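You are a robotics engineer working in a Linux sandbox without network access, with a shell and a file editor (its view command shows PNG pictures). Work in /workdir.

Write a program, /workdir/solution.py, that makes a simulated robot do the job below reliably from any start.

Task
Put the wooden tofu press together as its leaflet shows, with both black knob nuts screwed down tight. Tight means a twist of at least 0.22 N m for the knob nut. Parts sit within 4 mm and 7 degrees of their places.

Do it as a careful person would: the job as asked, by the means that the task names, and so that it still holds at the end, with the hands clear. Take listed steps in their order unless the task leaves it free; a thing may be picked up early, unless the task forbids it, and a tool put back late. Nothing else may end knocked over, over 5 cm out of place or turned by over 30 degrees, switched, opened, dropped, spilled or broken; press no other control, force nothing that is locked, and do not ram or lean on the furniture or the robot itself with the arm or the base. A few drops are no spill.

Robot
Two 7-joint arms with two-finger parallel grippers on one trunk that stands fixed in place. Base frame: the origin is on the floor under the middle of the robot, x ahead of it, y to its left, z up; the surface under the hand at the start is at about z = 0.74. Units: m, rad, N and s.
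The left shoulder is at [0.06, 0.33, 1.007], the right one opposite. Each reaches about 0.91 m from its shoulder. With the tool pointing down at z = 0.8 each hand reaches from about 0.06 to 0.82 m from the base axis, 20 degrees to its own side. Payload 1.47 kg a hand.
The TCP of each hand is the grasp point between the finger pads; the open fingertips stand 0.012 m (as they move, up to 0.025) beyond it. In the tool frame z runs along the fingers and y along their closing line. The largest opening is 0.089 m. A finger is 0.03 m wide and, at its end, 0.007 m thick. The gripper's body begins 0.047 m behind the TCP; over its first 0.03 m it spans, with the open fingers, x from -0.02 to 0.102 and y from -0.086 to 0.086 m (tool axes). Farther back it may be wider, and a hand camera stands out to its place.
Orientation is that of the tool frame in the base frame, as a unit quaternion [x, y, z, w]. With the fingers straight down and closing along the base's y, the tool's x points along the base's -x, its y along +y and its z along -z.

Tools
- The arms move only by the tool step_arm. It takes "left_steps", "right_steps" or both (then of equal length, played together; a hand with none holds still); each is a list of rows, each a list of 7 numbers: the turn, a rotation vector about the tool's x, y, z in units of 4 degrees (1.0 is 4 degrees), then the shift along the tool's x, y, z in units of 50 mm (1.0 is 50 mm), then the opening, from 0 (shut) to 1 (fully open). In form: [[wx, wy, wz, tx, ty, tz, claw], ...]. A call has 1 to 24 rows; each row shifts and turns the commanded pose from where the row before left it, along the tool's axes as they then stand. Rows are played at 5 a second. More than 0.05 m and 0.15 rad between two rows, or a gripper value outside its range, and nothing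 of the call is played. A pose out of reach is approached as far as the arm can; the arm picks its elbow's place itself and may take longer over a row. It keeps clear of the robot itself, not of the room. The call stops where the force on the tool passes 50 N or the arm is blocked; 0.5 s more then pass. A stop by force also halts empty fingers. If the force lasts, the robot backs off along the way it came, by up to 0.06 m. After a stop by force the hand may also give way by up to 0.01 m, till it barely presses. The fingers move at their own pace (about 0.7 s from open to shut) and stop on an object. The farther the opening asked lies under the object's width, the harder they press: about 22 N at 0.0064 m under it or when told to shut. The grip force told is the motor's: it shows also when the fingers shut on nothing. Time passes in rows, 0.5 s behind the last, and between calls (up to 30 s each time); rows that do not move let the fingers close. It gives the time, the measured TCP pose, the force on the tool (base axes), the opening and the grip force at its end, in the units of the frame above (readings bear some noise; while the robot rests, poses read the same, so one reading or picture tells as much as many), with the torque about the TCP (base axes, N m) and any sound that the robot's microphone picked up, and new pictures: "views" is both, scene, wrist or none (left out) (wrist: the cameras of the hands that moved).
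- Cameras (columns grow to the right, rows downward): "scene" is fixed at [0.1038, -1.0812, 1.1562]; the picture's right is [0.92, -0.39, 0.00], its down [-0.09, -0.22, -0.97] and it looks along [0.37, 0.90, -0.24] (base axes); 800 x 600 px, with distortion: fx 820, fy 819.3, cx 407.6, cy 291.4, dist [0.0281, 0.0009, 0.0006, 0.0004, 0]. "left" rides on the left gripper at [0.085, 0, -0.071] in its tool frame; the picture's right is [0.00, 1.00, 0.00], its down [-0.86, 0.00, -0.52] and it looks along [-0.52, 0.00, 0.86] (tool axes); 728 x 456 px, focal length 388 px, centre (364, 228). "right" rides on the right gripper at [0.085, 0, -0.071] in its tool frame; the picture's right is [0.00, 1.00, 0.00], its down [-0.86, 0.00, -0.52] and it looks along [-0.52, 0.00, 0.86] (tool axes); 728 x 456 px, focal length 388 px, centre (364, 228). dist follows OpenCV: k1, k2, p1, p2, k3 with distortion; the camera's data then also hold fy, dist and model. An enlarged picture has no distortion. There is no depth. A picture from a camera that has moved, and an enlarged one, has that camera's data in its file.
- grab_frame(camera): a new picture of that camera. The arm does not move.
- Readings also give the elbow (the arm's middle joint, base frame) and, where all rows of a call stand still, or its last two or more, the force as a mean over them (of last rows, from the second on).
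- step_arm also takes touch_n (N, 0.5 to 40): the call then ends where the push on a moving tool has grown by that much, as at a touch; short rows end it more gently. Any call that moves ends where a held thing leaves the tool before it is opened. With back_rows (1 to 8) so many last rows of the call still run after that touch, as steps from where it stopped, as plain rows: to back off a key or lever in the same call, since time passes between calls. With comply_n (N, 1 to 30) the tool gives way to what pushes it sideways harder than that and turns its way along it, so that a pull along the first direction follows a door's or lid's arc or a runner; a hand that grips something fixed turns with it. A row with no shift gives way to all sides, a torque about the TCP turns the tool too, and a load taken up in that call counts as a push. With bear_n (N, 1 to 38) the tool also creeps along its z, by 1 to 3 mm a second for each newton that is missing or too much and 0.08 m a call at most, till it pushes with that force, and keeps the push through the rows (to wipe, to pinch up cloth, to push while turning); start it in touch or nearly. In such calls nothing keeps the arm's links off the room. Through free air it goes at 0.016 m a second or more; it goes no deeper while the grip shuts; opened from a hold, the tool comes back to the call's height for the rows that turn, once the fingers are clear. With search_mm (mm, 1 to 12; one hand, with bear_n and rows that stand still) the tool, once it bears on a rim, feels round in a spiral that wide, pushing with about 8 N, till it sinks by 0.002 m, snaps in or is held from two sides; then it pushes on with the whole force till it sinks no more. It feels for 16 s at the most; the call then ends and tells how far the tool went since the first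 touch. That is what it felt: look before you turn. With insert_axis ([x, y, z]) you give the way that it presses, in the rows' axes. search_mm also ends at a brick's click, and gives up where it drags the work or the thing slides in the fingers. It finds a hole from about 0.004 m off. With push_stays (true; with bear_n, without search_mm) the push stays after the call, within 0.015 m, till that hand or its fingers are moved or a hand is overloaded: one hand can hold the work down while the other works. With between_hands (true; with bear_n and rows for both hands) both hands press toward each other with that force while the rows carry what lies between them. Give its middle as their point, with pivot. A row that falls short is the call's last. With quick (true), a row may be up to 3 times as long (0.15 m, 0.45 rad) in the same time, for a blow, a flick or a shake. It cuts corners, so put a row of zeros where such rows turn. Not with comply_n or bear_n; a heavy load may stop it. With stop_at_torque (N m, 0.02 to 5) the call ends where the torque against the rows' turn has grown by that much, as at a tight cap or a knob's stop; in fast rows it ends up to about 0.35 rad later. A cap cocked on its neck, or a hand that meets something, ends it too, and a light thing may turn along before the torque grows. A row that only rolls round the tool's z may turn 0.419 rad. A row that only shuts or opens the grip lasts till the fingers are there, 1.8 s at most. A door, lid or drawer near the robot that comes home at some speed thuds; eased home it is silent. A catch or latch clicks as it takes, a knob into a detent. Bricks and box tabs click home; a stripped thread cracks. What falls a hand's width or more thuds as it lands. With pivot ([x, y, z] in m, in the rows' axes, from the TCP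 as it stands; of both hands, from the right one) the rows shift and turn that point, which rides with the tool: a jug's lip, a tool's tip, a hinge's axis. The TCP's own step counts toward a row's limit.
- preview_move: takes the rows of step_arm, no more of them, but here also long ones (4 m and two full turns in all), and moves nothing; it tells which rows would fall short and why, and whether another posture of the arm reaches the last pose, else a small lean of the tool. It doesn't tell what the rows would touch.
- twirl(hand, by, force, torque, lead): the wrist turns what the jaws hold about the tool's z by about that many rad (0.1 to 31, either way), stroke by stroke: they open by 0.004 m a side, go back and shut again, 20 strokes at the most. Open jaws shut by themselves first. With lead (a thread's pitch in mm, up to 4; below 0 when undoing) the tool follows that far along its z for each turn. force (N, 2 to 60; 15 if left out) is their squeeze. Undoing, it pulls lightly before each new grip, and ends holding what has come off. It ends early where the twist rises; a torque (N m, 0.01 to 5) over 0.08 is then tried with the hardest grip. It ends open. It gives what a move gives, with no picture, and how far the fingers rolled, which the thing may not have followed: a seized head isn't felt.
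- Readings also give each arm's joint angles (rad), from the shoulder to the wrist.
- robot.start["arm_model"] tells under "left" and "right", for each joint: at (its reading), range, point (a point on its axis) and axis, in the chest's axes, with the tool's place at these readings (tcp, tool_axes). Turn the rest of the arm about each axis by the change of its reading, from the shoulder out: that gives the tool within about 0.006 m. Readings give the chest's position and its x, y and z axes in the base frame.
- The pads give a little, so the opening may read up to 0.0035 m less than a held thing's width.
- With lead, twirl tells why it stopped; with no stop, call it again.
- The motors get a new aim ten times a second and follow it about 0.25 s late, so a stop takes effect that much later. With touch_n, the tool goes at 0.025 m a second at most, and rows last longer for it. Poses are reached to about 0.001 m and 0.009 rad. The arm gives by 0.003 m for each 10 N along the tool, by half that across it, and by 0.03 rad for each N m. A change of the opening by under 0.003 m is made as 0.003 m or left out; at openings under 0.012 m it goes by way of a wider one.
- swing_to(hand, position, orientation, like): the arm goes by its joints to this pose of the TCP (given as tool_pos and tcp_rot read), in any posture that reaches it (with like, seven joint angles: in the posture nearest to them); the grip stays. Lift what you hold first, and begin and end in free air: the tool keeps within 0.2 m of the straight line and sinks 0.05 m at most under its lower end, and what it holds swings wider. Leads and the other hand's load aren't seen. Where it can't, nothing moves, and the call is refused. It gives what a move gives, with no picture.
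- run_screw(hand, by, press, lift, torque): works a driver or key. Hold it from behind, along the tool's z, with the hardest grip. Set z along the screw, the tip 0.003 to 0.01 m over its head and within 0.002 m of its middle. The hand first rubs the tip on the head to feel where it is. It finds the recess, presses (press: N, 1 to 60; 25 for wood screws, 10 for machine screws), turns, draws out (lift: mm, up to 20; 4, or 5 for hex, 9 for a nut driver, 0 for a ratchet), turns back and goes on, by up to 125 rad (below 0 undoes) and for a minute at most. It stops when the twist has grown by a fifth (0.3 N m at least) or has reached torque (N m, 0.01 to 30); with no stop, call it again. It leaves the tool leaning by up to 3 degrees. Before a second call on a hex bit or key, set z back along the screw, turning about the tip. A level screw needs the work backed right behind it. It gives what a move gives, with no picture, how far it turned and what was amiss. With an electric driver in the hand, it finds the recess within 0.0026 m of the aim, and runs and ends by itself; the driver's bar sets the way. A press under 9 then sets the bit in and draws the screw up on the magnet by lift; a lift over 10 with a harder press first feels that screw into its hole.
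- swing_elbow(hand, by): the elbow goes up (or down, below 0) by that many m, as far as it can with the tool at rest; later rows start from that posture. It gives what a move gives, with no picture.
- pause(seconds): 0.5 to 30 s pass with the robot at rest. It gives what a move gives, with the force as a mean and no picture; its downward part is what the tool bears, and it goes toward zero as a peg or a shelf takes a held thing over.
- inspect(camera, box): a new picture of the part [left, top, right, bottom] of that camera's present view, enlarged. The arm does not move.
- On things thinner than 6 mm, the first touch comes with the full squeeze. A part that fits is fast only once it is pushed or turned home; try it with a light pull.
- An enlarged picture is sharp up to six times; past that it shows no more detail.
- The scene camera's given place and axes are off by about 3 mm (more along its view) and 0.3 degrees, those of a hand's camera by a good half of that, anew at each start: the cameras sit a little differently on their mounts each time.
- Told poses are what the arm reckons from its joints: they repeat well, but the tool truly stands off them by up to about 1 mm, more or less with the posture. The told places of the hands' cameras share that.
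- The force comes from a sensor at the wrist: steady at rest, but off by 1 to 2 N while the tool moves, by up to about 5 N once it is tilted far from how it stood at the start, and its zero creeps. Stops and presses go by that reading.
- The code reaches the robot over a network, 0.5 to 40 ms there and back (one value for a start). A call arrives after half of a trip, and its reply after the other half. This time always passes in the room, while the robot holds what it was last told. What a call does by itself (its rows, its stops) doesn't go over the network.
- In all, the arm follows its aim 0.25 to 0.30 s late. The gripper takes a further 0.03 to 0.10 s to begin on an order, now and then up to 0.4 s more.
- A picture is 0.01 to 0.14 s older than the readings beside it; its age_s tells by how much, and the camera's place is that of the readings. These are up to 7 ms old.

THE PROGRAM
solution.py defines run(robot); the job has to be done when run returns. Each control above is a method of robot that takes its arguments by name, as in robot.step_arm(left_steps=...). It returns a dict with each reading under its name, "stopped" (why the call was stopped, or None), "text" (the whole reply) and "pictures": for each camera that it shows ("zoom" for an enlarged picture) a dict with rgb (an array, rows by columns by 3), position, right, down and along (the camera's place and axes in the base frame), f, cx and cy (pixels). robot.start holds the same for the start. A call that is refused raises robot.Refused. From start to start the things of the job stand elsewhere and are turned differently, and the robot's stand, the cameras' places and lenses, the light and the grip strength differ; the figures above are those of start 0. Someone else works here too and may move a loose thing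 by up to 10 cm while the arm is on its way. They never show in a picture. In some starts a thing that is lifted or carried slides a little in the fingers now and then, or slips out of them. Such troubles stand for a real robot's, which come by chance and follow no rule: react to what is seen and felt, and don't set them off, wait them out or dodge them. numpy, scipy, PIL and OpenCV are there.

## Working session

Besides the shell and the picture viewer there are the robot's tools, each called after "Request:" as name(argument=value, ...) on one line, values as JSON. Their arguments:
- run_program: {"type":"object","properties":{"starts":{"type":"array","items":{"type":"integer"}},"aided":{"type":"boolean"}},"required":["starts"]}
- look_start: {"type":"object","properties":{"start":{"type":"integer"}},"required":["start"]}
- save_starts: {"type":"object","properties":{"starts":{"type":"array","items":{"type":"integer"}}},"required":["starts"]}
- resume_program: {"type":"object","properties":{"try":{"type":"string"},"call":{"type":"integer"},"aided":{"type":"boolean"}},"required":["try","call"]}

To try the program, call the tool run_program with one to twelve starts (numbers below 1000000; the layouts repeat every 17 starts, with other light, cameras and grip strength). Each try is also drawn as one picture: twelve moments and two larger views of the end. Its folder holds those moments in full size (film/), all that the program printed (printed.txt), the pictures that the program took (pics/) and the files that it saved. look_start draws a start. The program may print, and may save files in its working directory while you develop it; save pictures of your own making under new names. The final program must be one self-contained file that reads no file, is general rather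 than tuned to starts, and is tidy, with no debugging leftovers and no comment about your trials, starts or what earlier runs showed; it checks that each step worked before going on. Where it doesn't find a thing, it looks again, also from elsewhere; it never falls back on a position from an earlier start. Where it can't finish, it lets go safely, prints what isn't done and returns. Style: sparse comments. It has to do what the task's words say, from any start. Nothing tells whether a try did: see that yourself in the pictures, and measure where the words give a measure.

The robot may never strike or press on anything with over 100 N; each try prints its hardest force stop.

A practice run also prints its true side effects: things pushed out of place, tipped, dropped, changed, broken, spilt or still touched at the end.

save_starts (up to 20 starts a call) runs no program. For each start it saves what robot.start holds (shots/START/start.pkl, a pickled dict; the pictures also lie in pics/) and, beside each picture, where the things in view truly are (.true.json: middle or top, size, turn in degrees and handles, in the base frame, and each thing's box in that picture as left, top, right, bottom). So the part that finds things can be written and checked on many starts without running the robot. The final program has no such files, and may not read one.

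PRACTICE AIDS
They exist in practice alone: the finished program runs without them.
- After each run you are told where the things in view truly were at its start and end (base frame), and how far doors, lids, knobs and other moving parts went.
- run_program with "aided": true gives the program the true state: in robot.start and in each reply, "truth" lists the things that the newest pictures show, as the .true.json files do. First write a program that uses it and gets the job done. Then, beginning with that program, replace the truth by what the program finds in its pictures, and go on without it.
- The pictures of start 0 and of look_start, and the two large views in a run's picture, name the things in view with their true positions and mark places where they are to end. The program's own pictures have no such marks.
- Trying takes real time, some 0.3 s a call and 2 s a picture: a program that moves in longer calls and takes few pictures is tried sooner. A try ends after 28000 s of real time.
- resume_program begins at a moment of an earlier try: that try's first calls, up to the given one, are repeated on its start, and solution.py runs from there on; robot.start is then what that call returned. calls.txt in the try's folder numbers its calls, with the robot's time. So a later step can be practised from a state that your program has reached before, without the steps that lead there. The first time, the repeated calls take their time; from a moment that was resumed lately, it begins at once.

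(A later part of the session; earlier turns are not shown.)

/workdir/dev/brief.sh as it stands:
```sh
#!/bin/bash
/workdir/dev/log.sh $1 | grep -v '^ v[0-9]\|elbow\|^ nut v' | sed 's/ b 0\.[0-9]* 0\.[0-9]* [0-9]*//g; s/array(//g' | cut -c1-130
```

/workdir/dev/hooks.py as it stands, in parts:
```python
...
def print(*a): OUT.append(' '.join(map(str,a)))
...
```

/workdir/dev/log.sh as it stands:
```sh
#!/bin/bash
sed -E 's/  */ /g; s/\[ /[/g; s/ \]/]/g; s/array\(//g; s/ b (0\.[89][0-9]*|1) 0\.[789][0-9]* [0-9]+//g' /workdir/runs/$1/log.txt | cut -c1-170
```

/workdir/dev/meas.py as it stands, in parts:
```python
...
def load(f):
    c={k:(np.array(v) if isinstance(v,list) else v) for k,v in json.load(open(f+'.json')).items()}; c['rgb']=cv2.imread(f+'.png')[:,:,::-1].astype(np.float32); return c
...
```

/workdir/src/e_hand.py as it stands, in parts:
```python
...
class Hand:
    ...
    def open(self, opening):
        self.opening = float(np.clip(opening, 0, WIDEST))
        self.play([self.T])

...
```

```bash
cd /workdir; cat src/c_fit.py src/d_find.py
```

```text
# ---------------------------------------------------------------- fitting shapes to pictures

MOUNT = pose((0.085, 0, -0.071), np.array([(0, 1, 0), (-0.85617, 0, -0.51669), (-0.51669, 0, 0.85617)]).T)
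WIDTH, HEIGHT, FOCUS = 728, 456, 388
SIZE = np.array([WIDTH, HEIGHT])
Fit = namedtuple('Fit', 'T score seen')


class View:
    """A picture from a hand's camera."""

    def __init__(self, picture, hand):
        self.hand, self.rgb = hand, picture['rgb']
        self.f, self.centre = picture['f'], np.array([picture['cx'] - 0.5, picture['cy'] - 0.5])
        U, _, Vt = np.linalg.svd(np.stack([picture['right'], picture['down'], picture['along']], 1))
        self.tool = pose(picture['position'], U @ Vt) @ inv(MOUNT)
        self.fingers = fingers_shape(round(hand.gap, 3))
        self.blurs = {}

    @property
    def camera(self):
        return self.tool @ self.hand.camera_fix @ MOUNT

    def moved(self, T):
        """The same picture in a world that is moved by T."""
        view = copy.copy(self)
        view.tool = T @ self.tool
        return view

    def project(self, points):
        local = apply(inv(self.camera), points)
        depth = np.maximum(local[..., 2], 0.01)
        return self.centre + self.f * local[..., :2] / depth[..., None], depth

    def table_points(self):
        """Where each pixel's ray meets the table."""
        pixels = np.moveaxis(np.indices(self.rgb.shape[:2])[::-1], 0, -1)
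        rays = np.dstack([(pixels - self.centre) / self.f, np.ones(self.rgb.shape[:2])]) @ self.camera[:3, :3].T
        return self.camera[:3, 3] + rays * (self.camera[2, 3] - TABLE) / np.maximum(-rays[..., 2:], 0.01)

    def blurred(self, sigma):
        sigma = 2 ** (round(2 * np.log2(max(sigma, 1))) / 2)
        if sigma not in self.blurs:
            self.blurs[sigma] = cv2.GaussianBlur(np.log(self.rgb.astype(np.float32) + 25), (0, 0), sigma)
        return self.blurs[sigma], sigma

    def shows(self, points, others=()):
        pixels, _ = self.project(points)
        shown = np.all((pixels > 3) & (pixels < np.array(self.rgb.shape[1::-1]) - 4), 1)
        for shape, T, grown in [(self.fingers, self.tool, 1.5 * MM)] + [(s, T, -0.3 * MM) for s, T in others]:
            local = inv(T)
            shown[shown] = ~shape.hides(apply(local, self.camera[:3, 3]), apply(local, points[shown]), grown)
        return shown


def best_of(fits):
    return max(fits, key=lambda found: found.score)


def weight(found):
    """Ranks fits that show more or less of a shape."""
    return (found.score - 0.5) * found.seen


def sample(image, pixels):
    pixels = np.asarray(pixels, np.float32)
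    return cv2.remap(image, pixels[..., 0], pixels[..., 1], cv2.INTER_LINEAR, borderMode=cv2.BORDER_REPLICATE)


def visible_edges(view, shape, T, others):
    points, tangents = shape.edges(apply(inv(T), view.camera[:3, 3]))
    shown = view.shows(apply(T, points), [(shape, T), *others])
    return points[shown], tangents[shown]


def edge_matches(view, T, points, tangents, reach, sharp):
    """Colour steps within reach of each edge point: offsets, strengths and how a nudge of T changes them."""
    pixels, depth = view.project(apply(T, points))
    along = (view.project(apply(T, points + 1e-4 * tangents))[0] - pixels) / 1e-4
    scale = view.f / depth
    keep = norm(along, axis=1) > 0.25 * scale
    if not keep.any():
        return None
    points, pixels, along, scale = points[keep], pixels[keep], unit(along[keep]), scale[keep]
    normal = along[:, ::-1] * (1, -1)
    span, n = np.maximum(reach * scale, 3), 32 if sharp else 16
    image, sigma = view.blurred(1 if sharp else np.median(span) / 7)
    steps = np.arange(-n, n + 1) / n
    line = pixels[:, None] + normal[:, None] * (span[:, None] * steps)[..., None]
    colour = sum(sample(image, line + (along * k * 0.5 * MM * scale[:, None])[:, None]) for k in (-1, 0, 1)) / 3
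    slope = norm(colour[:, 2:] - colour[:, :-2], axis=2) * (0.5 * n * max(sigma, 1.3) / span)[:, None]
    before, here, after = slope[:, :-2], slope[:, 1:-1], slope[:, 2:]
    peak = (here > before) & (here >= after)
    part = np.where(peak, 0.5 * (before - after) / np.minimum(before - 2 * here + after, -1e-9), 0)
    offsets = (steps[2:-2] + part / n) * (span / scale)[:, None]
    strengths = peak * here ** 2 / (here ** 2 + 0.04 ** 2)
    best = np.argsort(-strengths, axis=1)[:, :6]
    moves = [view.project(apply(T @ nudge(1e-5 * e), points))[0] - pixels for e in np.eye(6)]
    rates = np.stack([(move * normal).sum(1) / scale for move in moves], 1) / 1e-5
    return np.take_along_axis(offsets, best, 1), np.take_along_axis(strengths, best, 1), rates, 1 / scale


def fit(shape, T, views, others, loose, reaches=(5, 2.5, 1.2), scan=0, guess=None):
    """The pose near T that lays the shape's edges on those in the pictures.

    loose: spread of T in its own axes. reaches: how far each round looks for edges, in mm. scan: a further round
    tries shifts of up to so many mm, which tells the shape's edges from others that run beside them.
    """
    start, loose, T = T, np.array(loose), T if guess is None else guess
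    rounds = [(reach, False) for reach in reaches] + [(scan, True), (0.7, False), (0.35, False)] * (scan > 0)
    for reach, wide in rounds:
        reach *= MM
        found = [edge_matches(v, T, *visible_edges(v, shape, T, others), reach, wide) for v in views]
        found = [f for f in found if f is not None]
        if not found:
            return Fit(start, 0.0, 0)
        offsets, strengths, rates, pixel = map(np.concatenate, zip(*found))
        rates = rates * loose
        so_far = np.r_[(inv(start) @ T)[:3, 3], turn_vector(start[:3, :3].T @ T[:3, :3])] / loose
        tries, sigmas = np.zeros((1, 6)), reach * np.array([0.6, 0.5, 0.4, 0.3, 0.25, 0.2, 0.2])
        if wide:
            ways = np.vstack([np.linalg.svd(rates.T @ rates)[2], np.eye(6)])
            ways /= np.abs(ways @ rates.T).max(1, keepdims=True) + 1e-9
            tries = np.vstack([tries, *(ways * by for by in np.arange(0.25 * MM - reach, reach, 0.5 * MM))])
            tries, sigmas = tries[norm(tries + so_far, axis=1) < norm(so_far) + 5], np.array([0.4, 0.3, 0.2, 0.2]) * MM
        for sigma in sigmas:
            sigma = np.maximum(sigma, 0.6 * pixel)
            w = strengths * np.exp(-0.5 * np.square((offsets - (tries @ rates.T)[..., None]) / sigma[:, None]))
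            total = w.sum(2)
            target = (w * offsets).sum(2) / (total + 1e-9)
            trust = total / (total + 0.3) / (2 * sigma) ** 2
            weight = rates.T @ (rates * trust[..., None]) + np.eye(6)
            tries = np.linalg.solve(weight, ((trust * target) @ rates - so_far)[..., None])[..., 0]
        best = tries[np.argmax(np.log(w.max(2) + 0.3).sum(1) / 4 - np.square(tries + so_far).sum(1) / 2)]
        T = T @ nudge(best * loose)
    near = np.abs(offsets - (rates @ best)[:, None]) < np.maximum(reach / 2, 0.8 * pixel)[:, None]
    return Fit(T, float((strengths * near).max(1).mean()), len(offsets))
# ---------------------------------------------------------------- searching the table

class Grid:
    """A patch of the table, seen from straight above: rows along x, columns along y."""

    def __init__(self, x0, x1, y0, y1, step=2 * MM):
        self.corner, self.step = np.array([x0, y0]), step
        self.size = (int((x1 - x0) / step), int((y1 - y0) / step))

    def points(self, z):
        xy = np.moveaxis(np.indices(self.size), 0, -1) * self.step + self.corner
        return np.dstack([xy, np.full(self.size, z)])

    def cells(self, points):
        cells = np.rint((points[..., :2] - self.corner) / self.step).astype(int)
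        return np.clip(cells[..., 0], 0, self.size[0] - 1), np.clip(cells[..., 1], 0, self.size[1] - 1)

    def fill(self, cells, points, value):
        outline = np.rint((points[:, 1::-1] - self.corner[::-1]) / self.step * 8).astype(np.int32)
        cv2.fillConvexPoly(cells, cv2.convexHull(outline), value, shift=3)

    def warp(self, view, z, others=(), grown=0):
        """The picture laid on the level z, and where it holds."""
        pixels, depth = view.project(self.points(z))
        image = view.blurred(0.5 * self.step * view.f / np.median(depth))[0]
        covered = cover(view, [(view.fingers, view.tool)], 14 * view.f / 388) | cover(view, others, grown)
        covered[:2], covered[-2:], covered[:, :2], covered[:, -2:] = 1, 1, 1, 1
        return sample(image, pixels), (sample(covered, pixels) == 0) & (depth > 0.02)


def cover(view, shapes, grown):
    mask = np.zeros(view.rgb.shape[:2], np.uint8)
    for shape, T in shapes:
        for corners in shape.corners:
            outline = cv2.convexHull(view.project(apply(T, corners))[0].clip(-9999, 9999).astype(np.int32))
            cv2.fillConvexPoly(mask, outline, 1)
            cv2.polylines(mask, [outline], True, 1, int(2 * grown) + 1)
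    return mask


WORK = Grid(0.24, 1.0, -0.54, 0.62)


def tints(colours):
    r, g, b = np.moveaxis(colours, -1, 0)
    return np.stack([r - b, g - (r + b) / 2, (r + g + b) / 3], -1)


def table_tint(views):
    """The table's colour in one camera: the commonest near-grey on its top."""
    patch = Grid(0.38, 0.76, -0.33, 0.42, 0.01)
    seen = np.vstack([tints(image[valid]) for image, valid in (patch.warp(v, TABLE) for v in views)])
    seen = seen[np.abs(seen[:, 0]) < 0.2]
    return np.median(seen[norm(seen[:, :2] - np.median(seen[:, :2], 0), axis=1) < 0.05], 0)


def likeness(tint, colour):
    widths = (0.17, 0.05, 0.45) if colour[0] > 0.1 else (0.09, 0.05, 0.4)
    return bell((tint - colour) / widths).astype(np.float32)


def top_points(shape, T):
    """Points on the shape's upper skin that lie clear of its edges."""
    eye = apply(inv(T), T[:3, 3] + 2 * Z)
    points = shape.skin[~shape.hides(eye, shape.skin + 0.5 * MM * unit(eye), 0.2 * MM)]
    clear = norm(points[:, None] - shape.edges(eye)[0][None], axis=2).min(1) > 1.2 * MM
    return apply(T, points[clear])


def colour_match(kind, T, views, others):
    found, top = [0.0], top_points(kind.shape, T)
    for view in views:
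        points = top[view.shows(top, [(kind.shape, T), *others])]
        if len(points) > 0.3 * len(top):
            tint = tints(sample(view.blurred(1)[0], view.project(points)[0][None])[0]) - view.hand.table_tint
            found.append(likeness(tint, kind.colour).mean())
    return float(np.mean(sorted(found)[len(found) // 2:]))


def bare_round(shape, T, views, others):
    """The share of the shape's surroundings that is bare table, a green holder or one of the others."""
    found = [0.0]
    for view in views:
        scale = view.f / view.project(T[:3, 3])[1]
        ring = cover(view, [(shape, T)], 8 * MM * scale) > cover(view, [(shape, T)], 3 * MM * scale)
        if ring.sum() > 200:
            ring &= cover(view, [(view.fingers, view.tool)], 3) == 0
            red, green, _ = (tints(view.blurred(1)[0][ring]) - view.hand.table_tint).T
            bare = (np.abs(red) < 0.16) & (np.abs(green) < 0.05) | (red < 0.05) & (green > 0.05)
            found += list(np.where(cover(view, others, 3)[ring], 0.7, bare))
    return float(np.mean(found))


class Search:
    """Slides a shape's level edges over the pictures, laid on the heights of those edges."""

    def __init__(self, views, grid, others=()):
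        self.views, self.grid, self.others, self.levels = views, grid, others, {}
        self.padded = [fft.next_fast_len(n + 70) for n in grid.size]

    def level(self, z):
        key = round(z / (2 * MM))
        if key not in self.levels:
            edges, count, seen = 0, 0, []
            for view in self.views:
                image, valid = self.grid.warp(view, key * 2 * MM, self.others, 1)
                valid = ndimage.binary_erosion(valid)
                slope = np.gradient(image, axis=0) + 1j * np.gradient(image, axis=1)
                edges = edges + valid * np.square(slope).sum(2) / (np.square(np.abs(slope)).sum(2) + 0.06 ** 2)
                count = count + valid
                seen.append((tints(image) - view.hand.table_tint, valid))
            count = count + 0.3
            self.levels[key] = fft.fft2((edges / count).astype(np.complex64), self.padded), seen, count
        return self.levels[key]

    def spectrum(self, points, values):
        plane = np.zeros(self.padded, np.complex64)
        at = points[:, :2] / self.grid.step
        low = np.floor(at).astype(int)
        for corner in itertools.product((0, 1), repeat=2):
            share = np.prod(1 - np.abs(at - low - corner), 1)
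            np.add.at(plane, tuple(((low + corner) % self.padded).T), values * share)
        return np.conj(fft.fft2(plane))

    def best(self, kind, rest, yaws, count):
        """The likeliest poses among rest, turned by one of the yaws and slid along the table."""
        eye = apply(inv(rest), rest[:3, 3] + 2 * Z)
        points, tangents = kind.shape.edges(eye)
        shown = ~kind.shape.hides(eye, points, -0.05 * MM)
        points, tangents = apply(rest, points[shown]), tangents[shown] @ rest[:3, :3].T
        left = np.abs(tangents[:, 2]) < 0.3
        layers = []
        while left.any() and len(layers) < (1 if kind.colour else 3):
            near = (np.abs(points[:, 2, None] - points[:, 2]) < 2 * MM) & left
            layers.append(near[np.argmax(left * near.sum(1) * (1 + 20 * (points[:, 2] - rest[2, 3])))])
            left &= ~layers[-1]
        levels = [self.level(points[layer, 2].mean()) for layer in layers]
        if kind.colour:
            face = top_points(kind.shape, rest)
            face = face[face[:, 2] > points[layers[0], 2].mean() - 3 * MM]
            _, seen, number = levels[0]
            colour = fft.fft2(sum(likeness(tint, kind.colour) * valid for tint, valid in seen) / number, self.padded)
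        top, top_yaw = np.full(self.grid.size, -1.0), np.zeros(self.grid.size)
        for yaw in yaws:
            R = turn(Z * yaw)
            along = tangents @ R.T
            across = -np.square(along[:, 0] + 1j * along[:, 1]) / np.sum(layers)
            total = sum(level[0] * self.spectrum(points[k] @ R.T, across[k]) for level, k in zip(levels, layers))
            if kind.colour and len(face):
                total = total + 0.5 * colour * self.spectrum(face @ R.T, 1 / len(face))
            score = fft.ifft2(total).real[:self.grid.size[0], :self.grid.size[1]]
            top_yaw[score > top] = yaw
            top = np.maximum(top, score)
        peaks = np.argwhere(top == ndimage.maximum_filter(top, 9))
        peaks = peaks[np.argsort(-top[tuple(peaks.T)])[:count]]
        return [(top[i, j], flat_pose(*(self.grid.corner + self.grid.step * np.array([i, j])), top_yaw[i, j], 0) @ rest)
                for i, j in peaks]


def yaw_range(kind, upright=True):
    size, whole = np.abs(kind.shape.points[:, :3 - upright]).max(), 2 * np.pi / (kind.folds if upright else 2)
    return np.linspace(0, whole, 1 if kind.round and upright else int(whole * size / (4 * MM)) + 2, endpoint=False)


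class Evidence:
    """How well each place over a patch of the table agrees with a part's colour in the pictures."""

    def __init__(self, kind, views, grid, scene):
        self.kind, self.corner, self.step = kind, np.r_[grid.corner, TABLE - 2.5 * grid.step], grid.step
        levels = np.arange(self.corner[2], TABLE + 0.19, grid.step)
        points = (grid.points(0)[:, :, None] + np.outer(levels, Z)).reshape(grid.size[0], -1, 3)
        total = sum(sample(self.votes(view, scene), view.project(points)[0]) for view in views)
        score = (total[..., 0] / (total[..., 1] + 0.5)).reshape(*grid.size, -1)
        score[levels < scene.heights().top[MAP.cells(grid.points(0))][..., None] - 3 * MM] = -3
        self.score = np.pad(ndimage.gaussian_filter(score, 0.6)[1:-1, 1:-1, 1:-1], 1, constant_values=-3)

    def votes(self, view, scene):
        """For each pixel: how it speaks for the part, and how much it counts. Known things may hide the part."""
        tint = (tints(view.blurred(1.4)[0]) - view.hand.table_tint).astype(np.float32)
        counts = (cover(view, [(view.fingers, view.tool), *scene.leaflet], 8) == 0) * 1.0
        counts *= scene.bare[MAP.cells(view.table_points())]
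        counts[:2], counts[-2:], counts[:, :2], counts[:, -2:] = 0, 0, 0, 0
        other, hidden = np.full(counts.shape, 0.03), np.zeros(counts.shape, bool)
        for thing in scene.things:
            known = cover(view, [(thing.kind.shape, thing.T)], 2) > 0
            other[known] += 1.5 * likeness(tint[known], thing.kind.colour)
            hidden |= known
        grey = counts * ~hidden * bell(tint[..., :2] / 0.04) + 1e-3
        shade = cv2.blur(cv2.blur(np.dstack([grey * tint[..., 2], grey]), (101, 101)), (61, 61))
        tint[..., 2] -= shade[..., 0] / shade[..., 1]
        part = likeness(tint, self.kind.colour)
        other += 3 * bell(tint[..., :2] / (0.03, 0.02)) * bell(tint[..., 2:] / np.where(tint[..., 2:] > 0, 0.12, 0.25))
        vote = (part - other) / (part + other)
        counts[hidden] *= 0.4
        return np.dstack([counts * np.where(vote > 0, vote, np.where(hidden, 0.3, 1.5) * vote), counts]).astype(np.float32)

    def rate(self, poses):
        """Mean agreement a little under the part's skin, for poses of its middle."""
        skin = self.kind.shape.skin - self.kind.middle
        points = spread(poses, skin[::len(skin) // 130 + 1] * (1 - 3 * MM / np.abs(skin).max(0)))
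        cells = np.clip(np.rint((points - self.corner) / self.step).astype(int), 0, np.array(self.score.shape) - 1)
        return self.score[tuple(np.moveaxis(cells, -1, 0))].mean(1)

    def likely(self, count, distinct):
        """Scores and poses that differ by distinct (m, rad), the best first; found by climbing from chance poses."""
        chance, kind, n = np.random.default_rng(0), self.kind, 4000
        odds = np.maximum(self.score.ravel().astype(float), 0.01) ** 3
        cells = np.unravel_index(chance.choice(len(odds), n, p=odds / odds.sum()), self.score.shape)
        square = Rotation.create_group('O')[chance.integers(24, size=n)].as_matrix()
        slant = chance.normal(size=(n, 3)) * np.where(np.arange(n)[:, None] % 2, (0.4, 0.4, 0), 0)
        spins = Rotation.from_rotvec(np.outer(chance.uniform(0, 2 * np.pi, n), Z)) * Rotation.from_rotvec(slant)
        poses = np.tile(np.eye(4), (n, 1, 1))
        poses[:, :3, :3], poses[:, :3, 3] = spins.as_matrix() @ square, np.transpose(cells) * self.step + self.corner
        scores = self.rate(poses)
        for k, size in enumerate(np.geomspace(1, 0.12, 150)):
            jumps = chance.normal(size=(len(poses), 6)) * size * (chance.random((len(poses), 6)) < 0.5)
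            tried = poses.copy()
            tried[:, :3, :3] = Rotation.from_rotvec(0.3 * jumps[:, 3:]).as_matrix() @ poses[:, :3, :3]
            tried[:, :3, 3] += 12 * MM * jumps[:, :3]
            rated = self.rate(tried)
            poses[rated > scores], scores = tried[rated > scores], np.maximum(rated, scores)
            if k in (10, 25, 50):
                kept = np.argsort(-scores)[:len(poses) // 2]
                poses, scores = poses[kept], scores[kept]
        found = []
        for k in np.argsort(-scores):
            axes = slice(2, 3) if kind.folds > 2 else slice(0, 3)
            if len(found) < count and all(
                    norm(poses[k, :3, 3] - T[:3, 3]) > distinct[0]
                    or np.abs(poses[k, :3, :3].T @ T[:3, :3]).diagonal()[axes].min() < np.cos(distinct[1])
                    for _, T in found):
                found.append((scores[k], poses[k]))
        return [(score, T @ pose(-kind.middle)) for score, T in found]
```

```bash
cd /workdir; ls runs | tail -8; dev/brief.sh 057_start44 | grep -v '^@\|IN side\|^ refined' | sed -n 1,110p | cut -c1-120
```

```text
055_start32
056_start27
057_start34
057_start35
057_start37
057_start41
057_start44
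057_start46

PLAN drain board [535.63 365.67 749.] 0 left cost 3.1 tilt 10 lean 0 tip [6. 0. 11.]
 IN drai0 v16 0.96 n356 [0.1 -0.1 -1.5] [-0.3 0. 0.3]
PLAN side board [691.67 360.99 779.] 1 left cost 0.7 tilt 10 lean 0 tip [-14. 0. 38.]
PLAN side board [739.28 354.54 779.] 0 left cost 0.8 tilt 10 lean 0 tip [14. 0. 38.]
PLAN end board [637.76 317.78 774.] 0 left cost 4.1 tilt 25 lean 0 tip [0. 0. 39.]
Trouble: INJECTED end board at [643. 183. 864.] h 0.78 h 0.7
 spots end board (0.4, 643.0, 183.0, 760.0)
 located v32 end board 0.48 ([652., 213., 776.]), [-0.02, 0.22, 0.98]))
 located v34 end board 0.61 ([660., 203., 805.]), [0.02, -0.45, 0.89]))
Trouble: the side board does not sit in its place
 doubt end board 0.6 h 0.85 h 0.77
 spots end board (0.4, 643.0, 183.0, 760.0)
 located v45 end board 0.71 ([638., 148., 784.]), [0.53, 0.85, -0.01]))
 located v47 end board 0.72 ([638., 148., 784.]), [0.53, 0.85, -0.01]))
PLAN side board [696.08 192.48 784.88] 1 left cost 1.1 tilt 15 lean 0 tip [-14. 0. 38.]
Trouble: the end board lies where neither hand can take it h 0.89 h 0.78
 spots end board (0.4, 643.0, 183.0, 760.0) (0.4, 638.0, 148.0, 760.0)
 located v59 end board 0.64 ([638., 147., 785.]), [0.39, 0.89, -0.24]))
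 located v61 end board 0.42 ([628., 148., 794.]), [-0.86, -0.5 , 0.03]))
PLAN end board [651.19 416.49 774.] 0 left cost 4.1 tilt 25 lean 0 tip [0. 0. 13.]
 IN end 0 v66 0.90 n171 [0.1 0.5 21.] [-0.2 -0.1 -0.3]
 IN end 0 v68 0.68 n410 [-0.5 0.6 15.7] [0.1 -0.7 -0.4]
Trouble: the end board does not sit in its place
 doubt sleeve 0.8 h 0.79 h 0.64
 spots end board (0.4, 643.0, 183.0, 760.0) (0.4, 638.0, 148.0, 760.0)
 located v76 end board 0.24 ([558., 77., 886.]), [-0.37, -0.93, 0.06]))
PLAN end board [630.85 148.51 804.66] 0 left cost 5.6 tilt 24 lean 0 tip [0. 0. 39.]
 IN end 0 v83 0.66 n411 [-0.2 0.4 16.6] [0.1 -0.6 -0.4]
Trouble: the end board does not sit in its place h 0.87 h 0.81
 spots end board (0.4, 643.0, 183.0, 760.0) (0.4, 638.0, 148.0, 760.0)
 located v90 end board 0.16 ([639., 309., 780.]), [0.01, 0.08, 1.]))
PLAN end board [631.13 148.93 805.61] 0 left cost 5.6 tilt 21 lean 0 tip [-6. 0. 45.]
 IN end 0 v97 0.67 n413 [-0.2 0.9 15.9] [0.1 -0.1 -0.2]
Trouble: the end board does not sit in its place h 0.89 h 0.76
 spots end board (0.4, 643.0, 183.0, 760.0) (0.4, 638.0, 148.0, 760.0)
 located v104 end board 0.23 ([502., 197., 891.]), [0.08, -0.37, 0.93]))
PLAN end board [630.53 148.91 804.91] 0 left cost 5.7 tilt 25 lean 0 tip [0. 0. 39.]
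 IN end 0 v111 0.67 n406 [0.3 0.3 15.6] [-0. -0.8 -0.4]
Trouble: the end board does not sit in its place
 doubt sleeve 0.8 h 0.78 h 0.69
 spots end board (0.4, 643.0, 183.0, 760.0) (0.4, 638.0, 148.0, 760.0)
 located v119 end board 0.20 ([532., 77., 849.]), [-0.24, -0.77, -0.59]))
PLAN end board [631.05 149.37 804.59] 0 left cost 5.6 tilt 24 lean 0 tip [0. 0. 39.]
Trouble: the end board does not sit in its place h 0.86 h 0.8
 spots end board (0.4, 643.0, 183.0, 760.0) (0.4, 638.0, 148.0, 760.0)
 located v133 end board 0.29 ([552., 82., 881.]), [-0.7 , -0.56, -0.44]))
PLAN end board [631. 148.96 807.41] 0 left cost 5.5 tilt 36 lean 0 tip [-6. 0. 10.]
 IN end 0 v140 0.69 n416 [0.2 0.6 16.9] [-0. -0.7 -0.7]
Trouble: the end board does not sit in its place h 0.89 h 0.76
 spots end board (0.4, 643.0, 183.0, 760.0) (0.4, 638.0, 148.0, 760.0)
 located v147 end board 0.12 ([642., 310., 775.]), [0.01, 0.28, 0.96]))
PLAN end board [630.76 149.14 805.9] 0 left cost 5.6 tilt 24 lean 0 tip [0. 0. 13.]
Trouble: the end board does not sit in its place
 doubt sleeve 0.8 h 0.78 h 0.7
 spots end board (0.4, 643.0, 183.0, 760.0) (0.4, 638.0, 148.0, 760.0)
 located v162 end board 0.35 ([542., 62., 870.]), [-0.68, -0.46, -0.57]))
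PLAN end board [631.12 148.85 808.99] 0 left cost 5.6 tilt 25 lean 0 tip [0. 0. 13.]
 IN end 0 v169 0.64 n408 [-0.3 1. 15.1] [0.1 -0.7 0.1]
Trouble: the end board does not sit in its place h 0.85 h 0.81
 spots end board (0.4, 638.0, 148.0, 760.0) (0.4, 630.0, 149.0, 760.0)
 located v176 end board 0.64 ([630., 150., 809.]), [0., 0., 1.]))
 located v178 end board 0.66 ([631., 149., 809.]), [0., -0., 1.]))
Trouble: one end board is missing h 0.9 h 0.78
 spots end board (0.4, 638.0, 148.0, 760.0) (0.4, 630.0, 149.0, 760.0)
 located v186 end board 0.66 ([631., 150., 809.]), [-0., -0., 1.]))
 located v188 end board 0.67 ([631., 149., 809.]), [-0., -0., 1.]))
Trouble: one end board is missing
 doubt sleeve 0.8 h 0.78 h 0.69
 spots end board (0.4, 638.0, 148.0, 760.0) (0.4, 630.0, 149.0, 760.0)
 located v197 end board 0.66 ([631., 150., 809.]), [-0., -0., 1.]))
 located v199 end board 0.65 ([631., 150., 809.]), [0., -0., 1.]))
Trouble: one end board is missing h 0.88 h 0.76
 spots end board (0.4, 638.0, 148.0, 760.0) (0.4, 630.0, 149.0, 760.0)
 located v207 end board 0.65 ([631., 149., 809.]), [-0., -0., 1.]))
 located v209 end board 0.68 ([631., 149., 810.]), [-0., -0., 1.]))
Trouble: one end board is missing h 0.9 h 0.8
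 spots end board (0.4, 638.0, 148.0, 760.0) (0.4, 630.0, 149.0, 760.0)
 located v217 end board 0.67 ([629., 156., 800.]), [1. , 0.04, 0.07]))
 located v219 end board 0.68 ([631., 149., 809.]), [-0., -0., 1.]))
Trouble: one end board is missing
 doubt sleeve 0.8 h 0.75 h 0.68
 spots end board (0.4, 638.0, 148.0, 760.0) (0.4, 630.0, 149.0, 760.0)
 located v228 end board 0.65 ([630., 149., 809.]), [0., -0., 1.]))
 located v230 end board 0.67 ([631., 149., 809.]), [-0., -0., 1.]))
Trouble: one end board is missing
 doubt knob nut 0.8 h 0.86 h 0.81
 spots end board (0.4, 638.0, 148.0, 760.0) (0.4, 630.0, 149.0, 760.0)
 located v239 end board 0.66 ([630., 150., 809.]), [-0., 0., 1.]))
 located v241 end board 0.68 ([630., 149., 809.]), [0., -0., 1.]))
Trouble: one end board is missing h 0.89 h 0.72
 spots end board (0.4, 638.0, 148.0, 760.0) (0.4, 630.0, 149.0, 760.0)
 located v249 end board 0.68 ([629., 157., 801.]), [1. , 0.04, 0.05]))
 located v251 end board 0.67 ([631., 149., 809.]), [0., -0., 1.]))
Trouble: one end board is missing
 doubt sleeve 0.8 h 0.79 h 0.65
 spots end board (0.4, 638.0, 148.0, 760.0) (0.4, 630.0, 149.0, 760.0)
 located v260 end board 0.64 ([631., 150., 809.]), [0., -0., 1.]))
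 located v262 end board 0.66 ([631., 149., 809.]), [-0., -0., 1.]))
Trouble: one end board is missing
Not done: 2 end board to put in, 1 lid to put in, 1 pressing block to put in, 2 sleeve to put in, 1 cross bar to put in,
```

```bash
cd /workdir; dev/brief.sh 057_start41 | grep -v 'IN side\|^ refined\|IN end' | cut -c1-150 | sed -n 1,100p; ls runs/057_start35 runs/057_start35/film
```

```text
 h 0.65 h 0.88
@84
PLAN drain board [511.24 336.72 749.] 0 left cost 3.6 tilt 0 lean 0 tip [22. 0. 11.]
Trouble: INJECTED drain board at [612. 122. 799.]
 doubt pressing block 0.8 h 0.83 h 0.88
 spots drain board (0.7, 613.0, 123.0, 754.0) (0.66, 614.0, 153.0, 813.0) (0.56, 621.0, 119.0, 749.0) (0.32, 630.0, 133.0, 749.0) 
 located v20 drain board 1.02 ([620., 118., 749.]), [-0., -0., 1.]))
@152
Trouble: the drain board lies where neither hand can take it h 0.75 h 0.85
 spots drain board (0.77, 621.0, 118.0, 751.0) (0.85, 620.0, 119.0, 749.0) (0.62, 610.0, 105.0, 749.0) (0.59, 629.0, 133.0, 749.0)
 located v28 drain board 1.03 ([620., 118., 749.]), [-0., -0., 1.]))
@211
Trouble: the drain board lies where neither hand can take it
 doubt sleeve 0.8 h 0.66 h 0.86
 spots drain board (0.75, 620.0, 117.0, 751.0) (0.66, 643.0, 157.0, 794.0) (0.87, 621.0, 119.0, 749.0) (0.75, 611.0, 105.0, 749.0)
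 located v37 drain board 1.01 ([620., 117., 749.]), [-0., -0., 1.]))
@274
Trouble: the drain board lies where neither hand can take it
 doubt pressing block 0.8 h 0.81 h 0.86
 spots drain board (0.7, 612.0, 123.0, 754.0) (0.66, 613.0, 152.0, 816.0) (0.53, 621.0, 119.0, 749.0) (0.32, 630.0, 133.0, 749.0) 
 located v46 drain board 1.01 ([620., 117., 749.]), [0., 0., 1.]))
@336
Trouble: the drain board lies where neither hand can take it h 0.75 h 0.85
 spots drain board (0.77, 621.0, 118.0, 752.0) (0.83, 620.0, 119.0, 749.0) (0.59, 610.0, 105.0, 749.0) (0.58, 629.0, 133.0, 749.0)
 located v54 drain board 1.03 ([620., 118., 749.]), [-0., 0., 1.]))
@396
PLAN drain board [619.51 117.8 749.] 0 left cost 14.8 tilt 0 lean 7 tip [14. 0. 11.]
Trouble: the drain board sits askew in the fingers
 doubt knob nut 0.7 h 0.66 h 0.86
@475
PLAN drain board [592. 308. 749.] 0 left cost 3.7 tilt 0 lean 0 tip [22. 0. 11.]
 IN drai0 v68 0.95 n336 [0.3 -0. -1.5] [-0.1 0.1 -0.]
@512
PLAN side board [725.02 307.15 779.] 1 left cost 0.7 tilt 10 lean 0 tip [-14. 0. 38.]
@543
PLAN side board [773.12 309.98 779.] aside left cost 2.5 tilt 5 lean 0 tip [14. 0. 30.]
@564
PLAN side board [592. 308. 771.] 0 right cost 13.7 tilt 40 lean 7 tip [22. 0. 38.]
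@603
PLAN end board [679.33 255.36 774.] 0 left cost 4.1 tilt 25 lean 0 tip [0. 0. 39.]
@638
PLAN end board [674.43 356.58 774.] 1 left cost 4.3 tilt 30 lean 0 tip [-6. 0. 34.]
@665
PLAN lid [524.16 -170.87 765.] 0 left cost 1.5 tilt 5 lean 0 tip [0. 0. 16.]
Trouble: INJECTED lid at [526. -75. 878.]
 doubt pressing block 0.8 h 0.9 h 0.69
 spots lid (0.66, 525.0, -73.0, 756.0) (0.4, 526.0, -75.0, 760.0)
 located v95 lid 0.96 ([526., -74., 758.]), [-0. , -0.84, -0.54]))
@741
PLAN lid [525.68 -74.23 757.81] aside left cost 5.6 tilt 38 lean 0 tip [0. 1. 31.]
@771
PLAN lid [582.63 288.31 765.] 0 left cost 1.2 tilt 5 lean 0 tip [0. 0. 16.]
 FAIL left [582. 290. 848.] goal [582. 287. 848.] [3. 28.] [0.78 1.57 -1.83 1.41 -1.6 -1.65 3.06] reach 0.447 ['left hand out of r
Trouble: the left arm did not get through (None)
 FAIL left [578. 291. 913.] goal [579. 291. 1051.] [137. 0.] [0.77 1.4 -1.8 1.36 -1.77 -1.65 3.06] reach 0.509 ['left hand out of 
Trouble: the left arm did not get through (None)
 doubt lid 0.3 h 0.83 h 0.86
 spots lid (0.7, 588.0, 299.0, 769.0) (0.7, 593.0, 305.0, 765.0) (0.4, 583.0, 288.0, 760.0)
 located v106 lid 1.00 ([592., 306., 765.]), [-0., -0., 1.]))
@845
PLAN lid [592.3 305.75 765.] 0 left cost 1.3 tilt 5 lean 0 tip [0. 0. 16.]
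 IN lid0 v111 0.81 n160 [0.5 -0.4 0.6] [1.4 0.1 0.1]
@876
PLAN pressing block [887.3 -250.75 753.] 0 right cost 6.3 tilt 30 lean 0 tip [6. 0. 13.]
 IN pres0 v115 0.74 n105 [-0.3 -0. -0.3] [-0.4 -0.2 0.]
@913
PLAN sleeve [738.72 -217.45 790.5] 0 right cost 2.6 tilt 5 lean 0 tip [0. 0. 57.]
 IN slee0 v119 0.93 n153 [0.2 0.3 1.7] [0.3 0.1 0.]
@942
PLAN sleeve [732.23 -152.88 790.5] 1 left cost 4.9 tilt 30 lean 0 tip [-6. 0. 57.]
 IN slee1 v123 0.94 n71 [0.3 -0.9 1.8] [0.2 0.1 0.]
@978
PLAN cross bar [547.14 132.59 749.] 0 right cost 3.6 tilt 15 lean 0 tip [-46. 0. 8.18]
 IN cros0 v128 0.91 n193 [-0.4 0.2 1.1] [-0.1 -0. 0.1]
@1017
PLAN knob nut [770.38 -303.97 752.] 0 right cost 3.6 tilt 10 lean 0 tip [0. 0. 8.]
Trouble: INJECTED knob nut at [678. -103. 913.] h 0.9 h 0.88
 spots knob nut (0.47, 672.0, -114.0, 753.0) (0.45, 859.0, -187.0, 764.0) (0.43, 832.0, -207.0, 814.0) (0.58, 680.0, -106.0, 752.0
 located v136 knob nut 0.76 ([680., -106., 752.]), [0., 0., 1.]))
 located v138 knob nut 0.74 ([680., -106., 752.]), [-0., 0., 1.]))
 located v141 knob nut 0.40 ([861., -185., 766.]), [0.9 , 0.4 , -0.16]))
@1121
PLAN knob nut [679.76 -105.93 752.] 1 left cost 11.6 tilt 35 lean 0 tip [-3.4 0. 12.]
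Trouble: no free way for the left hand h 0.74 h 0.85
@1167
PLAN knob nut [679.76 -105.93 752.] 1 left cost 11.1 tilt 20 lean 0 tip [6. 0. 11.]
Trouble: no free way for the left hand h 0.84 h 0.89
@1205
PLAN knob nut [679.76 -105.93 752.] 1 right cost 11.6 tilt 40 lean 0 tip [-7.6 0. 18.]
 IN knob1 v156 0.64 n195 [0.3 -0.6 1.7] [-0.9 -0.2 36.3]
@1231
PLAN knob nut [611.47 -238.85 752.] 0 right cost 3.3 tilt 0 lean 0 tip [0. 0. 5.]
 IN knob0 v160 0.81 n206 [-0.8 -0.9 0.7] [-0. 0.2 -0.2]
@1260
 strokes right 0.0 81.9 321.9
@1383
 strokes left 15.0 109.5 229.5
The press is together and both knob nuts are tight.
runs/057_start35:
calls.txt
film
film.png
held.pkl
joints.txt
log.txt
pics
printed.txt
snaps.pkl
solution.py
views.pkl

runs/057_start35/film:
00_0s.png
01_74s.png
02_169s.png
03_276s.png
04_547s.png
05_841s.png
06_1154s.png
07_1578s.png
08_2176s.png
09_2541s.png
10_2983s.png
11_3437s.png
```

```bash
cd /workdir; awk '$1>=735 && $1<=790' runs/057_start41/joints.txt | cut -c1-120; dev/brief.sh 057_start35 | grep -A14 'INJECTED knob' | cut -c1-150; cat runs/057_start35/printed.txt | tail -5
```

```text
736 step_arm right [ 0.52 -0.08  0.93] [ 0.7   0.23 -0.22  1.88  0.05  1.04  1.95]
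737 step_arm right [0.65 0.02 0.93] [ 0.53  0.63  0.01  1.34 -0.    0.96  0.35]
738 step_arm right [0.68 0.04 0.93] [ 0.5   0.74  0.08  1.17 -0.06  0.97  0.02]
739 step_arm right [0.68 0.04 0.93] [ 0.49  0.73  0.07  1.2  -0.06  0.95  0.04]
742 step_arm right [0.65 0.03 1.12] [ 0.51  0.71  0.08  0.67 -0.05  1.5   0.02]
743 step_arm right [ 0.46 -0.34  1.12] [ 0.05 -0.46 -0.26  2.15  0.39  1.23  0.84]
744 step_arm right [ 0.35 -0.53  1.12] [-0.25 -0.33 -0.64  1.97  0.45  1.67  1.22]
745 swing_elbow right [ 0.35 -0.53  1.12] [-0.62 -0.26 -0.34  1.96  0.53  1.72  1.14]
746 step_arm right [ 0.35 -0.53  1.12] [-0.62 -0.26 -0.34  1.96  0.53  1.73  1.14]
747 step_arm left [0.36 0.54 1.11] [-0.61 -0.29 -0.32  2.    0.51  1.64  1.23]
748 step_arm left [0.44 0.15 1.11] [-0.04 -0.68  0.32  2.42  0.61  0.85  0.34]
749 step_arm left [ 0.48 -0.04  1.11] [-0.09 -0.25  0.79  2.08  0.11  0.59  0.12]
750 swing_elbow left [ 0.48 -0.04  1.11] [-0.09 -0.25  0.79  2.08  0.11  0.58  0.12]
751 swing_to left [ 0.48 -0.04  1.11] [ 0.88 -0.17 -0.11  2.08 -0.26  0.6   0.38]
752 step_arm left [ 0.48 -0.04  0.82] [ 1.52  0.6  -1.01  2.22 -1.23 -0.39  1.54]
755 step_arm left [ 0.49 -0.05  0.8 ] [ 1.44  0.71 -0.95  2.15 -1.15 -0.44  1.53]
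756 step_arm left [ 0.51 -0.06  0.77] [ 1.38  0.83 -0.92  2.05 -1.12 -0.48  1.56]
757 step_arm left [ 0.51 -0.06  0.77] [ 1.38  0.83 -0.92  2.05 -1.12 -0.48  1.56]
758 step_arm left [ 0.51 -0.06  0.8 ] [ 1.31  0.68 -0.83  2.03 -1.32 -0.36  1.66]
759 step_arm left [ 0.51 -0.06  0.85] [ 1.39  0.66 -0.96  1.87 -1.85 -0.44  2.21]
760 swing_elbow left [ 0.51 -0.06  0.85] [ 1.35  0.63 -0.9   1.85 -1.93 -0.41  2.27]
761 step_arm left [0.56 0.17 0.85] [ 1.3   0.92 -1.15  1.65 -2.7  -0.71  1.75]
762 step_arm left [0.59 0.3  0.85] [ 1.13  1.19 -1.3   1.53 -2.68 -0.83  1.1 ]
763 swing_elbow left [0.59 0.3  0.85] [ 1.09  1.09 -1.13  1.51 -2.93 -0.8   1.3 ]
764 step_arm left [0.59 0.3  0.83] [ 1.07  1.13 -1.11  1.51 -2.9  -0.78  1.3 ]
768 step_arm left [0.59 0.3  0.81] [ 1.08  1.2  -1.13  1.51 -2.83 -0.75  1.29]
769 step_arm left [0.59 0.3  0.8 ] [ 1.1   1.28 -1.21  1.52 -2.68 -0.76  1.2 ]
770 step_arm left [0.59 0.3  0.8 ] [ 1.1   1.28 -1.21  1.52 -2.68 -0.76  1.2 ]
771 step_arm left [0.59 0.3  0.83] [ 1.13  1.25 -1.29  1.53 -2.64 -0.81  1.11]
772 step_arm left [0.59 0.3  0.85] [ 1.13  1.23 -1.31  1.53 -2.65 -0.83  1.09]
773 swing_elbow left [0.59 0.3  0.85] [ 1.08  1.11 -1.13  1.5  -2.93 -0.79  1.31]
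774 step_arm left [0.59 0.29 0.85] [ 0.94  1.19 -1.4   1.46 -2.23 -1.11  2.33]
775 step_arm left [0.58 0.29 0.85] [ 0.78  1.57 -1.83  1.41 -1.6  -1.65  3.06]
776 step_arm left [0.58 0.29 0.85] [ 0.78  1.57 -1.83  1.42 -1.6  -1.65  3.06]
777 step_arm left [0.58 0.29 0.89] [ 0.77  1.45 -1.82  1.37 -1.71 -1.66  3.06]
778 step_arm left [0.58 0.29 0.91] [ 0.77  1.4  -1.8   1.36 -1.77 -1.65  3.06]
779 step_arm left [0.58 0.29 0.91] [ 0.77  1.4  -1.8   1.36 -1.77 -1.65  3.06]
780 step_arm left [0.58 0.29 0.93] [ 0.77  1.34 -1.79  1.33 -1.81 -1.66  3.06]
781 swing_to left [0.36 0.54 1.11] [ 0.4  -0.71 -0.99  2.03  0.06  1.47  1.68]
782 step_arm left [0.36 0.54 1.11] [ 0.4  -0.71 -0.99  2.03  0.06  1.47  1.68]
783 swing_elbow left [0.36 0.54 1.11] [-0.65 -0.28 -0.28  2.    0.52  1.64  1.22]
784 step_arm left [0.42 0.31 1.11] [-0.21 -0.84  0.13  2.48  0.32  0.99  0.02]
785 step_arm left [0.42 0.28 1.11] [-0.12 -0.82  0.18  2.49  0.22  0.93 -0.18]
786 step_arm left [0.42 0.28 1.05] [-0.1  -0.82  0.2   2.67  0.25  0.76 -0.19]
789 step_arm left [0.42 0.28 1.05] [-0.1  -0.82  0.19  2.66  0.25  0.76 -0.19]
790 step_arm left [0.68 0.28 1.05] [-0.21  0.13  0.31  1.87 -0.07  0.61  0.05]
Trouble: INJECTED knob nut at [621. -142. 932.] h 0.84 h 0.91
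 spots knob nut (0.4, 621.0, -142.0, 760.0)
 located v147 knob nut 0.21 ([742., -155., 816.]), [-0.27, 0.04, -0.96]))
@1162
Trouble: one knob nut is missing h 0.89 h 0.92
 spots knob nut (0.21, 551.0, -88.0, 765.0) (0.4, 621.0, -142.0, 760.0)
 located v155 knob nut 0.23 ([740., -157., 808.]), [0.35, 0.6 , -0.72]))
 located v158 knob nut 0.39 ([671., -32., 909.]), [0.4 , 0.04, -0.92]))
@1245
Trouble: one knob nut is missing h 0.82 h 0.94
 spots knob nut (0.4, 621.0, -142.0, 760.0)
 located v166 knob nut 0.27 ([745., -159., 803.]), [-0.7 , 0.04, -0.71]))
@1304
Trouble: one knob nut is missing h 0.74 h 0.9
 spots knob nut (0.4, 621.0, -142.0, 760.0)
Trouble: one knob nut is missing
Trouble: one knob nut is missing
Trouble: one knob nut is missing
Trouble: one knob nut is missing
Not done: 1 knob nut to put in, 2 knob nut to tighten
```

View /workdir/runs/057_start35/film/11_3437s.png

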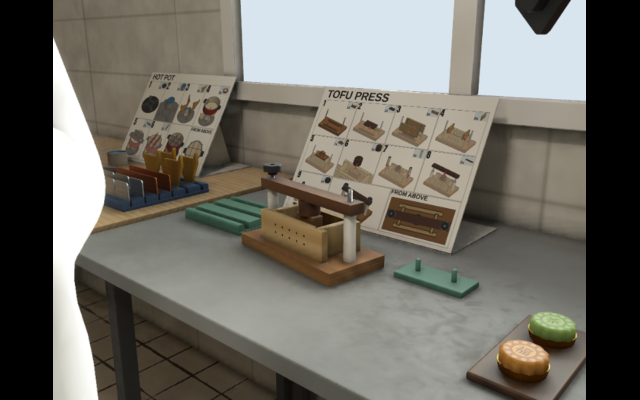

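```bash
cd /workdir; for r in runs/04[5-9]_*; do echo $(basename $r) $(grep -h 'Trouble' $r/log.txt | cut -c10-60 | sed 's/ h 0.*//' | tr '\n' ';'); done; python3 - <<'E'
import glob,re,numpy as np,pickle
for f in sorted(glob.glob('runs/04[89]_*/joints.txt')):
    Q=np.array([[float(x) for x in re.findall(r'\[([^\]]*)\]',l)[1].split()] for l in open(f) if '[' in l])
    print(f[5:16],'min q6',Q[:,5].min(),'max|q3|',abs(Q[:,2]).max(),'max|q5|',abs(Q[:,4]).max(),'n',len(Q))
import os
s=pickle.load(open(sorted(glob.glob('shots/*/start.pkl'))[0],'rb'))
m=s['arm_model']['left']
for k in m: print(k,np.round(m[k],3).tolist())
E
```

```text
045_start7 the left arm did not get through (None);
046_start7 the base is not where it was seen;
047_start23 the fingers did not close on the drain board b 0.86;the knob nut does not sit in its place b 0.67 0.76 ;one knob nut is missing b 0.68 0.76 635;one knob nut is missing b 0.73 0.76 539;one knob nut is missing b 0.68 0.79 601;one knob nut is missing b 0.69 0.75 626;one knob nut is missing b 0.75 0.77 531;one knob nut is missing b 0.67 0.78 608;one knob nut is missing b 0.7 0.78 634;one knob nut is missing b 0.76 0.74 540;one knob nut is missing b 0.68 0.78 607;one knob nut is missing b 0.68 0.72 631;one knob nut is missing b 0.75 0.75 548;one knob nut is missing;
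047_start24 the sleeve is not where it was seen b 0.67 0.73 532;
047_start27 the pressing block slipped out of the fingers b 0.9;the fingers did not close on the knob nut b 0.71 0.;
047_start28
047_start30 the lid sits askew in the fingers;the cross bar does not sit in its place b 0.59 0.76;one cross bar is missing b 0.61 0.74 857;one cross bar is missing b 0.67 0.7 669;the knob nut did not get tight b 0.74 0.78 826;
047_start31
048_start20 the drain board slipped out of the fingers b 0.81 0;the cross bar slipped out of the fingers b 0.63 0.7;
048_start21 the side board slipped out of the fingers b 0.88 0.;the cross bar slipped out of the fingers b 0.61 0.6;the knob nut slipped out of the fingers b 0.69 0.7 ;
048_start26 the drain board slipped out of the fingers b 0.86 0;the fingers did not close on the pressing block b 0;
048_start29
048_start40 the side board slipped out of the fingers b 0.83 0.;the side board is not where it was seen b 0.76 0.72;the sleeve is not where it was seen b 0.73 0.77 805;the sleeve is not where it was seen b 0.71 0.8 606 ;one sleeve is missing b 0.69 0.75 867;
048_start47 the drain board sits askew in the fingers;
049_start17
049_start18
049_start25 the fingers did not close on the knob nut b 0.8 0.8;
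049_start32
049_start33
049_start36 the fingers did not close on the pressing block b 0;
049_start39 the fingers did not close on the drain board b 0.9 ;
049_start45
048_start20 min q6 0.14 max|q3| 1.04 max|q5| 0.65 n 607
048_start21 min q6 0.15 max|q3| 1.04 max|q5| 0.75 n 691
048_start26 min q6 -0.04 max|q3| 1.0 max|q5| 0.7 n 655
048_start29 min q6 0.35 max|q3| 1.0 max|q5| 0.57 n 544
048_start40 min q6 0.14 max|q3| 1.01 max|q5| 1.45 n 1028
048_start47 min q6 0.24 max|q3| 1.2 max|q5| 0.77 n 708
049_start17 min q6 0.12 max|q3| 0.94 max|q5| 0.58 n 542
049_start18 min q6 0.34 max|q3| 0.83 max|q5| 0.55 n 532
049_start25 min q6 0.4 max|q3| 1.06 max|q5| 0.74 n 588
049_start32 min q6 0.34 max|q3| 1.06 max|q5| 0.69 n 499
049_start33 min q6 0.11 max|q3| 0.94 max|q5| 0.75 n 566
049_start36 min q6 0.24 max|q3| 1.09 max|q5| 0.77 n 590
049_start39 min q6 0.21 max|q3| 1.66 max|q5| 0.89 n 589
049_start45 min q6 0.43 max|q3| 1.04 max|q5| 0.76 n 568
at [0.693, -0.262, -0.248, 2.065, -0.066, 1.333, -2.673]
range [[-3.054, 3.054], [-2.025, 2.059], [-3.054, 3.054], [-0.052, 3.159], [-3.054, 3.054], [-1.658, 3.107], [-3.054, 3.054]]
point [[0.06, 0.33, 0.0], [0.06, 0.33, 0.0], [0.002, 0.378, 0.283], [0.048, 0.357, 0.296], [0.363, 0.203, 0.29], [0.363, 0.203, 0.29], [0.431, 0.169, 0.193]]
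axis [[0.0, 0.0, -1.0], [0.639, 0.77, 0.0], [0.2, -0.166, -0.966], [0.436, 0.897, -0.064], [-0.867, 0.438, 0.236], [0.451, 0.892, 0.0], [0.0, -0.001, 1.0]]Traceback (most recent call last):
  File "<stdin>", line 8, in <module>
    return _wrapfunc(a, 'round', decimals=decimals, out=out)
    return _wrapit(obj, method, *args, **kwds)
    result = getattr(arr, method)(*args, **kwds)
numpy._core._exceptions._UFuncOutputCastingError: Cannot cast ufunc 'multiply' output from dtype('float64') to dtype('bool') with casting rule 'same_kind'
```

```bash
cd /workdir; for r in runs/0[2-5]*_*; do [ -f $r/log.txt ] && grep -q 'slipped out\|did not close' $r/log.txt && { echo "== $(basename $r)"; dev/log.sh $(basename $r) | grep -B3 -A4 'slipped out' | grep 'PLAN\|slipped\|spots' | sed -E 's/ (left|right) cost.*//; s/ b 0.*//; s/ h 0.*//; s/(spots [a-z ]*).*(\(0\.4, [^)]*\))$/\1 \2/' | cut -c1-90; }; done 2>/dev/null | head -70
```

```text
== 025_start0
PLAN pressing block [473.99 -295.4 753.] 0
Trouble: the pressing block slipped out of the fingers
== 025_start5
PLAN end board [600.32 393.91 774.] 1
Trouble: the end board slipped out of the fingers
== 025_start8
PLAN lid [479.57 -237.63 765.] 0
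Trouble: the lid slipped out of the fingers
== 030_start9
PLAN side board [681.83 269.94 793.] 0
Trouble: the side board slipped out of the fingers
 spots side board [704.8, 454.6, 889.7] [424.2, 444.9, 844.4] [356.6, 51.2, 827.4] [0.65, 
== 031_start12
PLAN drain board [478.27 359.54 749.] 0
Trouble: the drain board slipped out of the fingers
 spots drain board (0.7, 476.0, 359.0, 752.0) (0.6, 448.0, 302.0, 874.0) (0.84, 476.0, 360
PLAN end board [621.19 274.77 774.] 0
Trouble: the end board slipped out of the fingers
 spots end board  (0.4, 621.0, 273.0, 760.0)
== 032_start3
PLAN end board [549.83 411.51 774.] 1
Trouble: the end board slipped out of the fingers
 spots end board  (0.4, 548.0, 410.0, 760.0)
PLAN end board [548.38 413.92 775.] 1
== 033_start4
PLAN knob nut [642.71 -312.47 752.] 0
Trouble: the knob nut slipped out of the fingers
 spots knob nut  (0.4, 644.0, -314.0, 760.0)
PLAN knob nut [520. -186. 756.65] 0
Trouble: the knob nut slipped out of the fingers
 spots knob nut  (0.4, 519.0, -186.0, 760.0)
PLAN knob nut [528.41 -219.45 752.] 0
== 041_start4
== 042_start4
PLAN lid [507.66 -265.52 765.] 0
Trouble: the lid slipped out of the fingers
 spots lid  (0.4, 489.0, -152.0, 760.0)
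== 043_start16
== 043_start19
PLAN knob nut [537.13 -76.67 752.] 1
Trouble: the knob nut slipped out of the fingers
 spots knob nut  (0.4, 536.0, -78.0, 760.0)
PLAN knob nut [534.89 -75.4 752.] 1
== 047_start23
== 047_start27
PLAN pressing block [630.34 -38.91 753.] 0
Trouble: the pressing block slipped out of the fingers
 spots pressing block  (0.4, 690.0, 107.0, 760.0)
PLAN pressing block [713.79 43.84 759.] 0
== 048_start20
PLAN drain board [460.63 400.53 749.] 0
Trouble: the drain board slipped out of the fingers
 spots drain board  (0.4, 462.0, 399.0, 760.0)
PLAN drain board [460.51 398.61 749.] 0
PLAN cross bar [388.14 87.47 749.] 0
Trouble: the cross bar slipped out of the fingers
 spots cross bar (0.72, 451.0, 92.0, 754.0) (0.61, 444.0, 192.0, 830.0) (0.59, 436.0, -44.
PLAN cross bar [445.33 94.41 749.] 0
== 048_start21
PLAN side board [601.16 316.94 779.] 0
Trouble: the side board slipped out of the fingers
 spots side board  (0.4, 601.0, 318.0, 760.0)
PLAN cross bar [468.7 12.65 749.] 0
Trouble: the cross bar slipped out of the fingers
 spots cross bar (0.71, 421.0, -15.0, 753.0) (0.63, 419.0, 89.0, 820.0) (0.63, 421.0, -52.
PLAN cross bar [423.18 -16.36 749.] 0
PLAN knob nut [554.65 99.15 752.] 1
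Trouble: the knob nut slipped out of the fingers
 spots knob nut  (0.4, 555.0, 99.0, 760.0)
```

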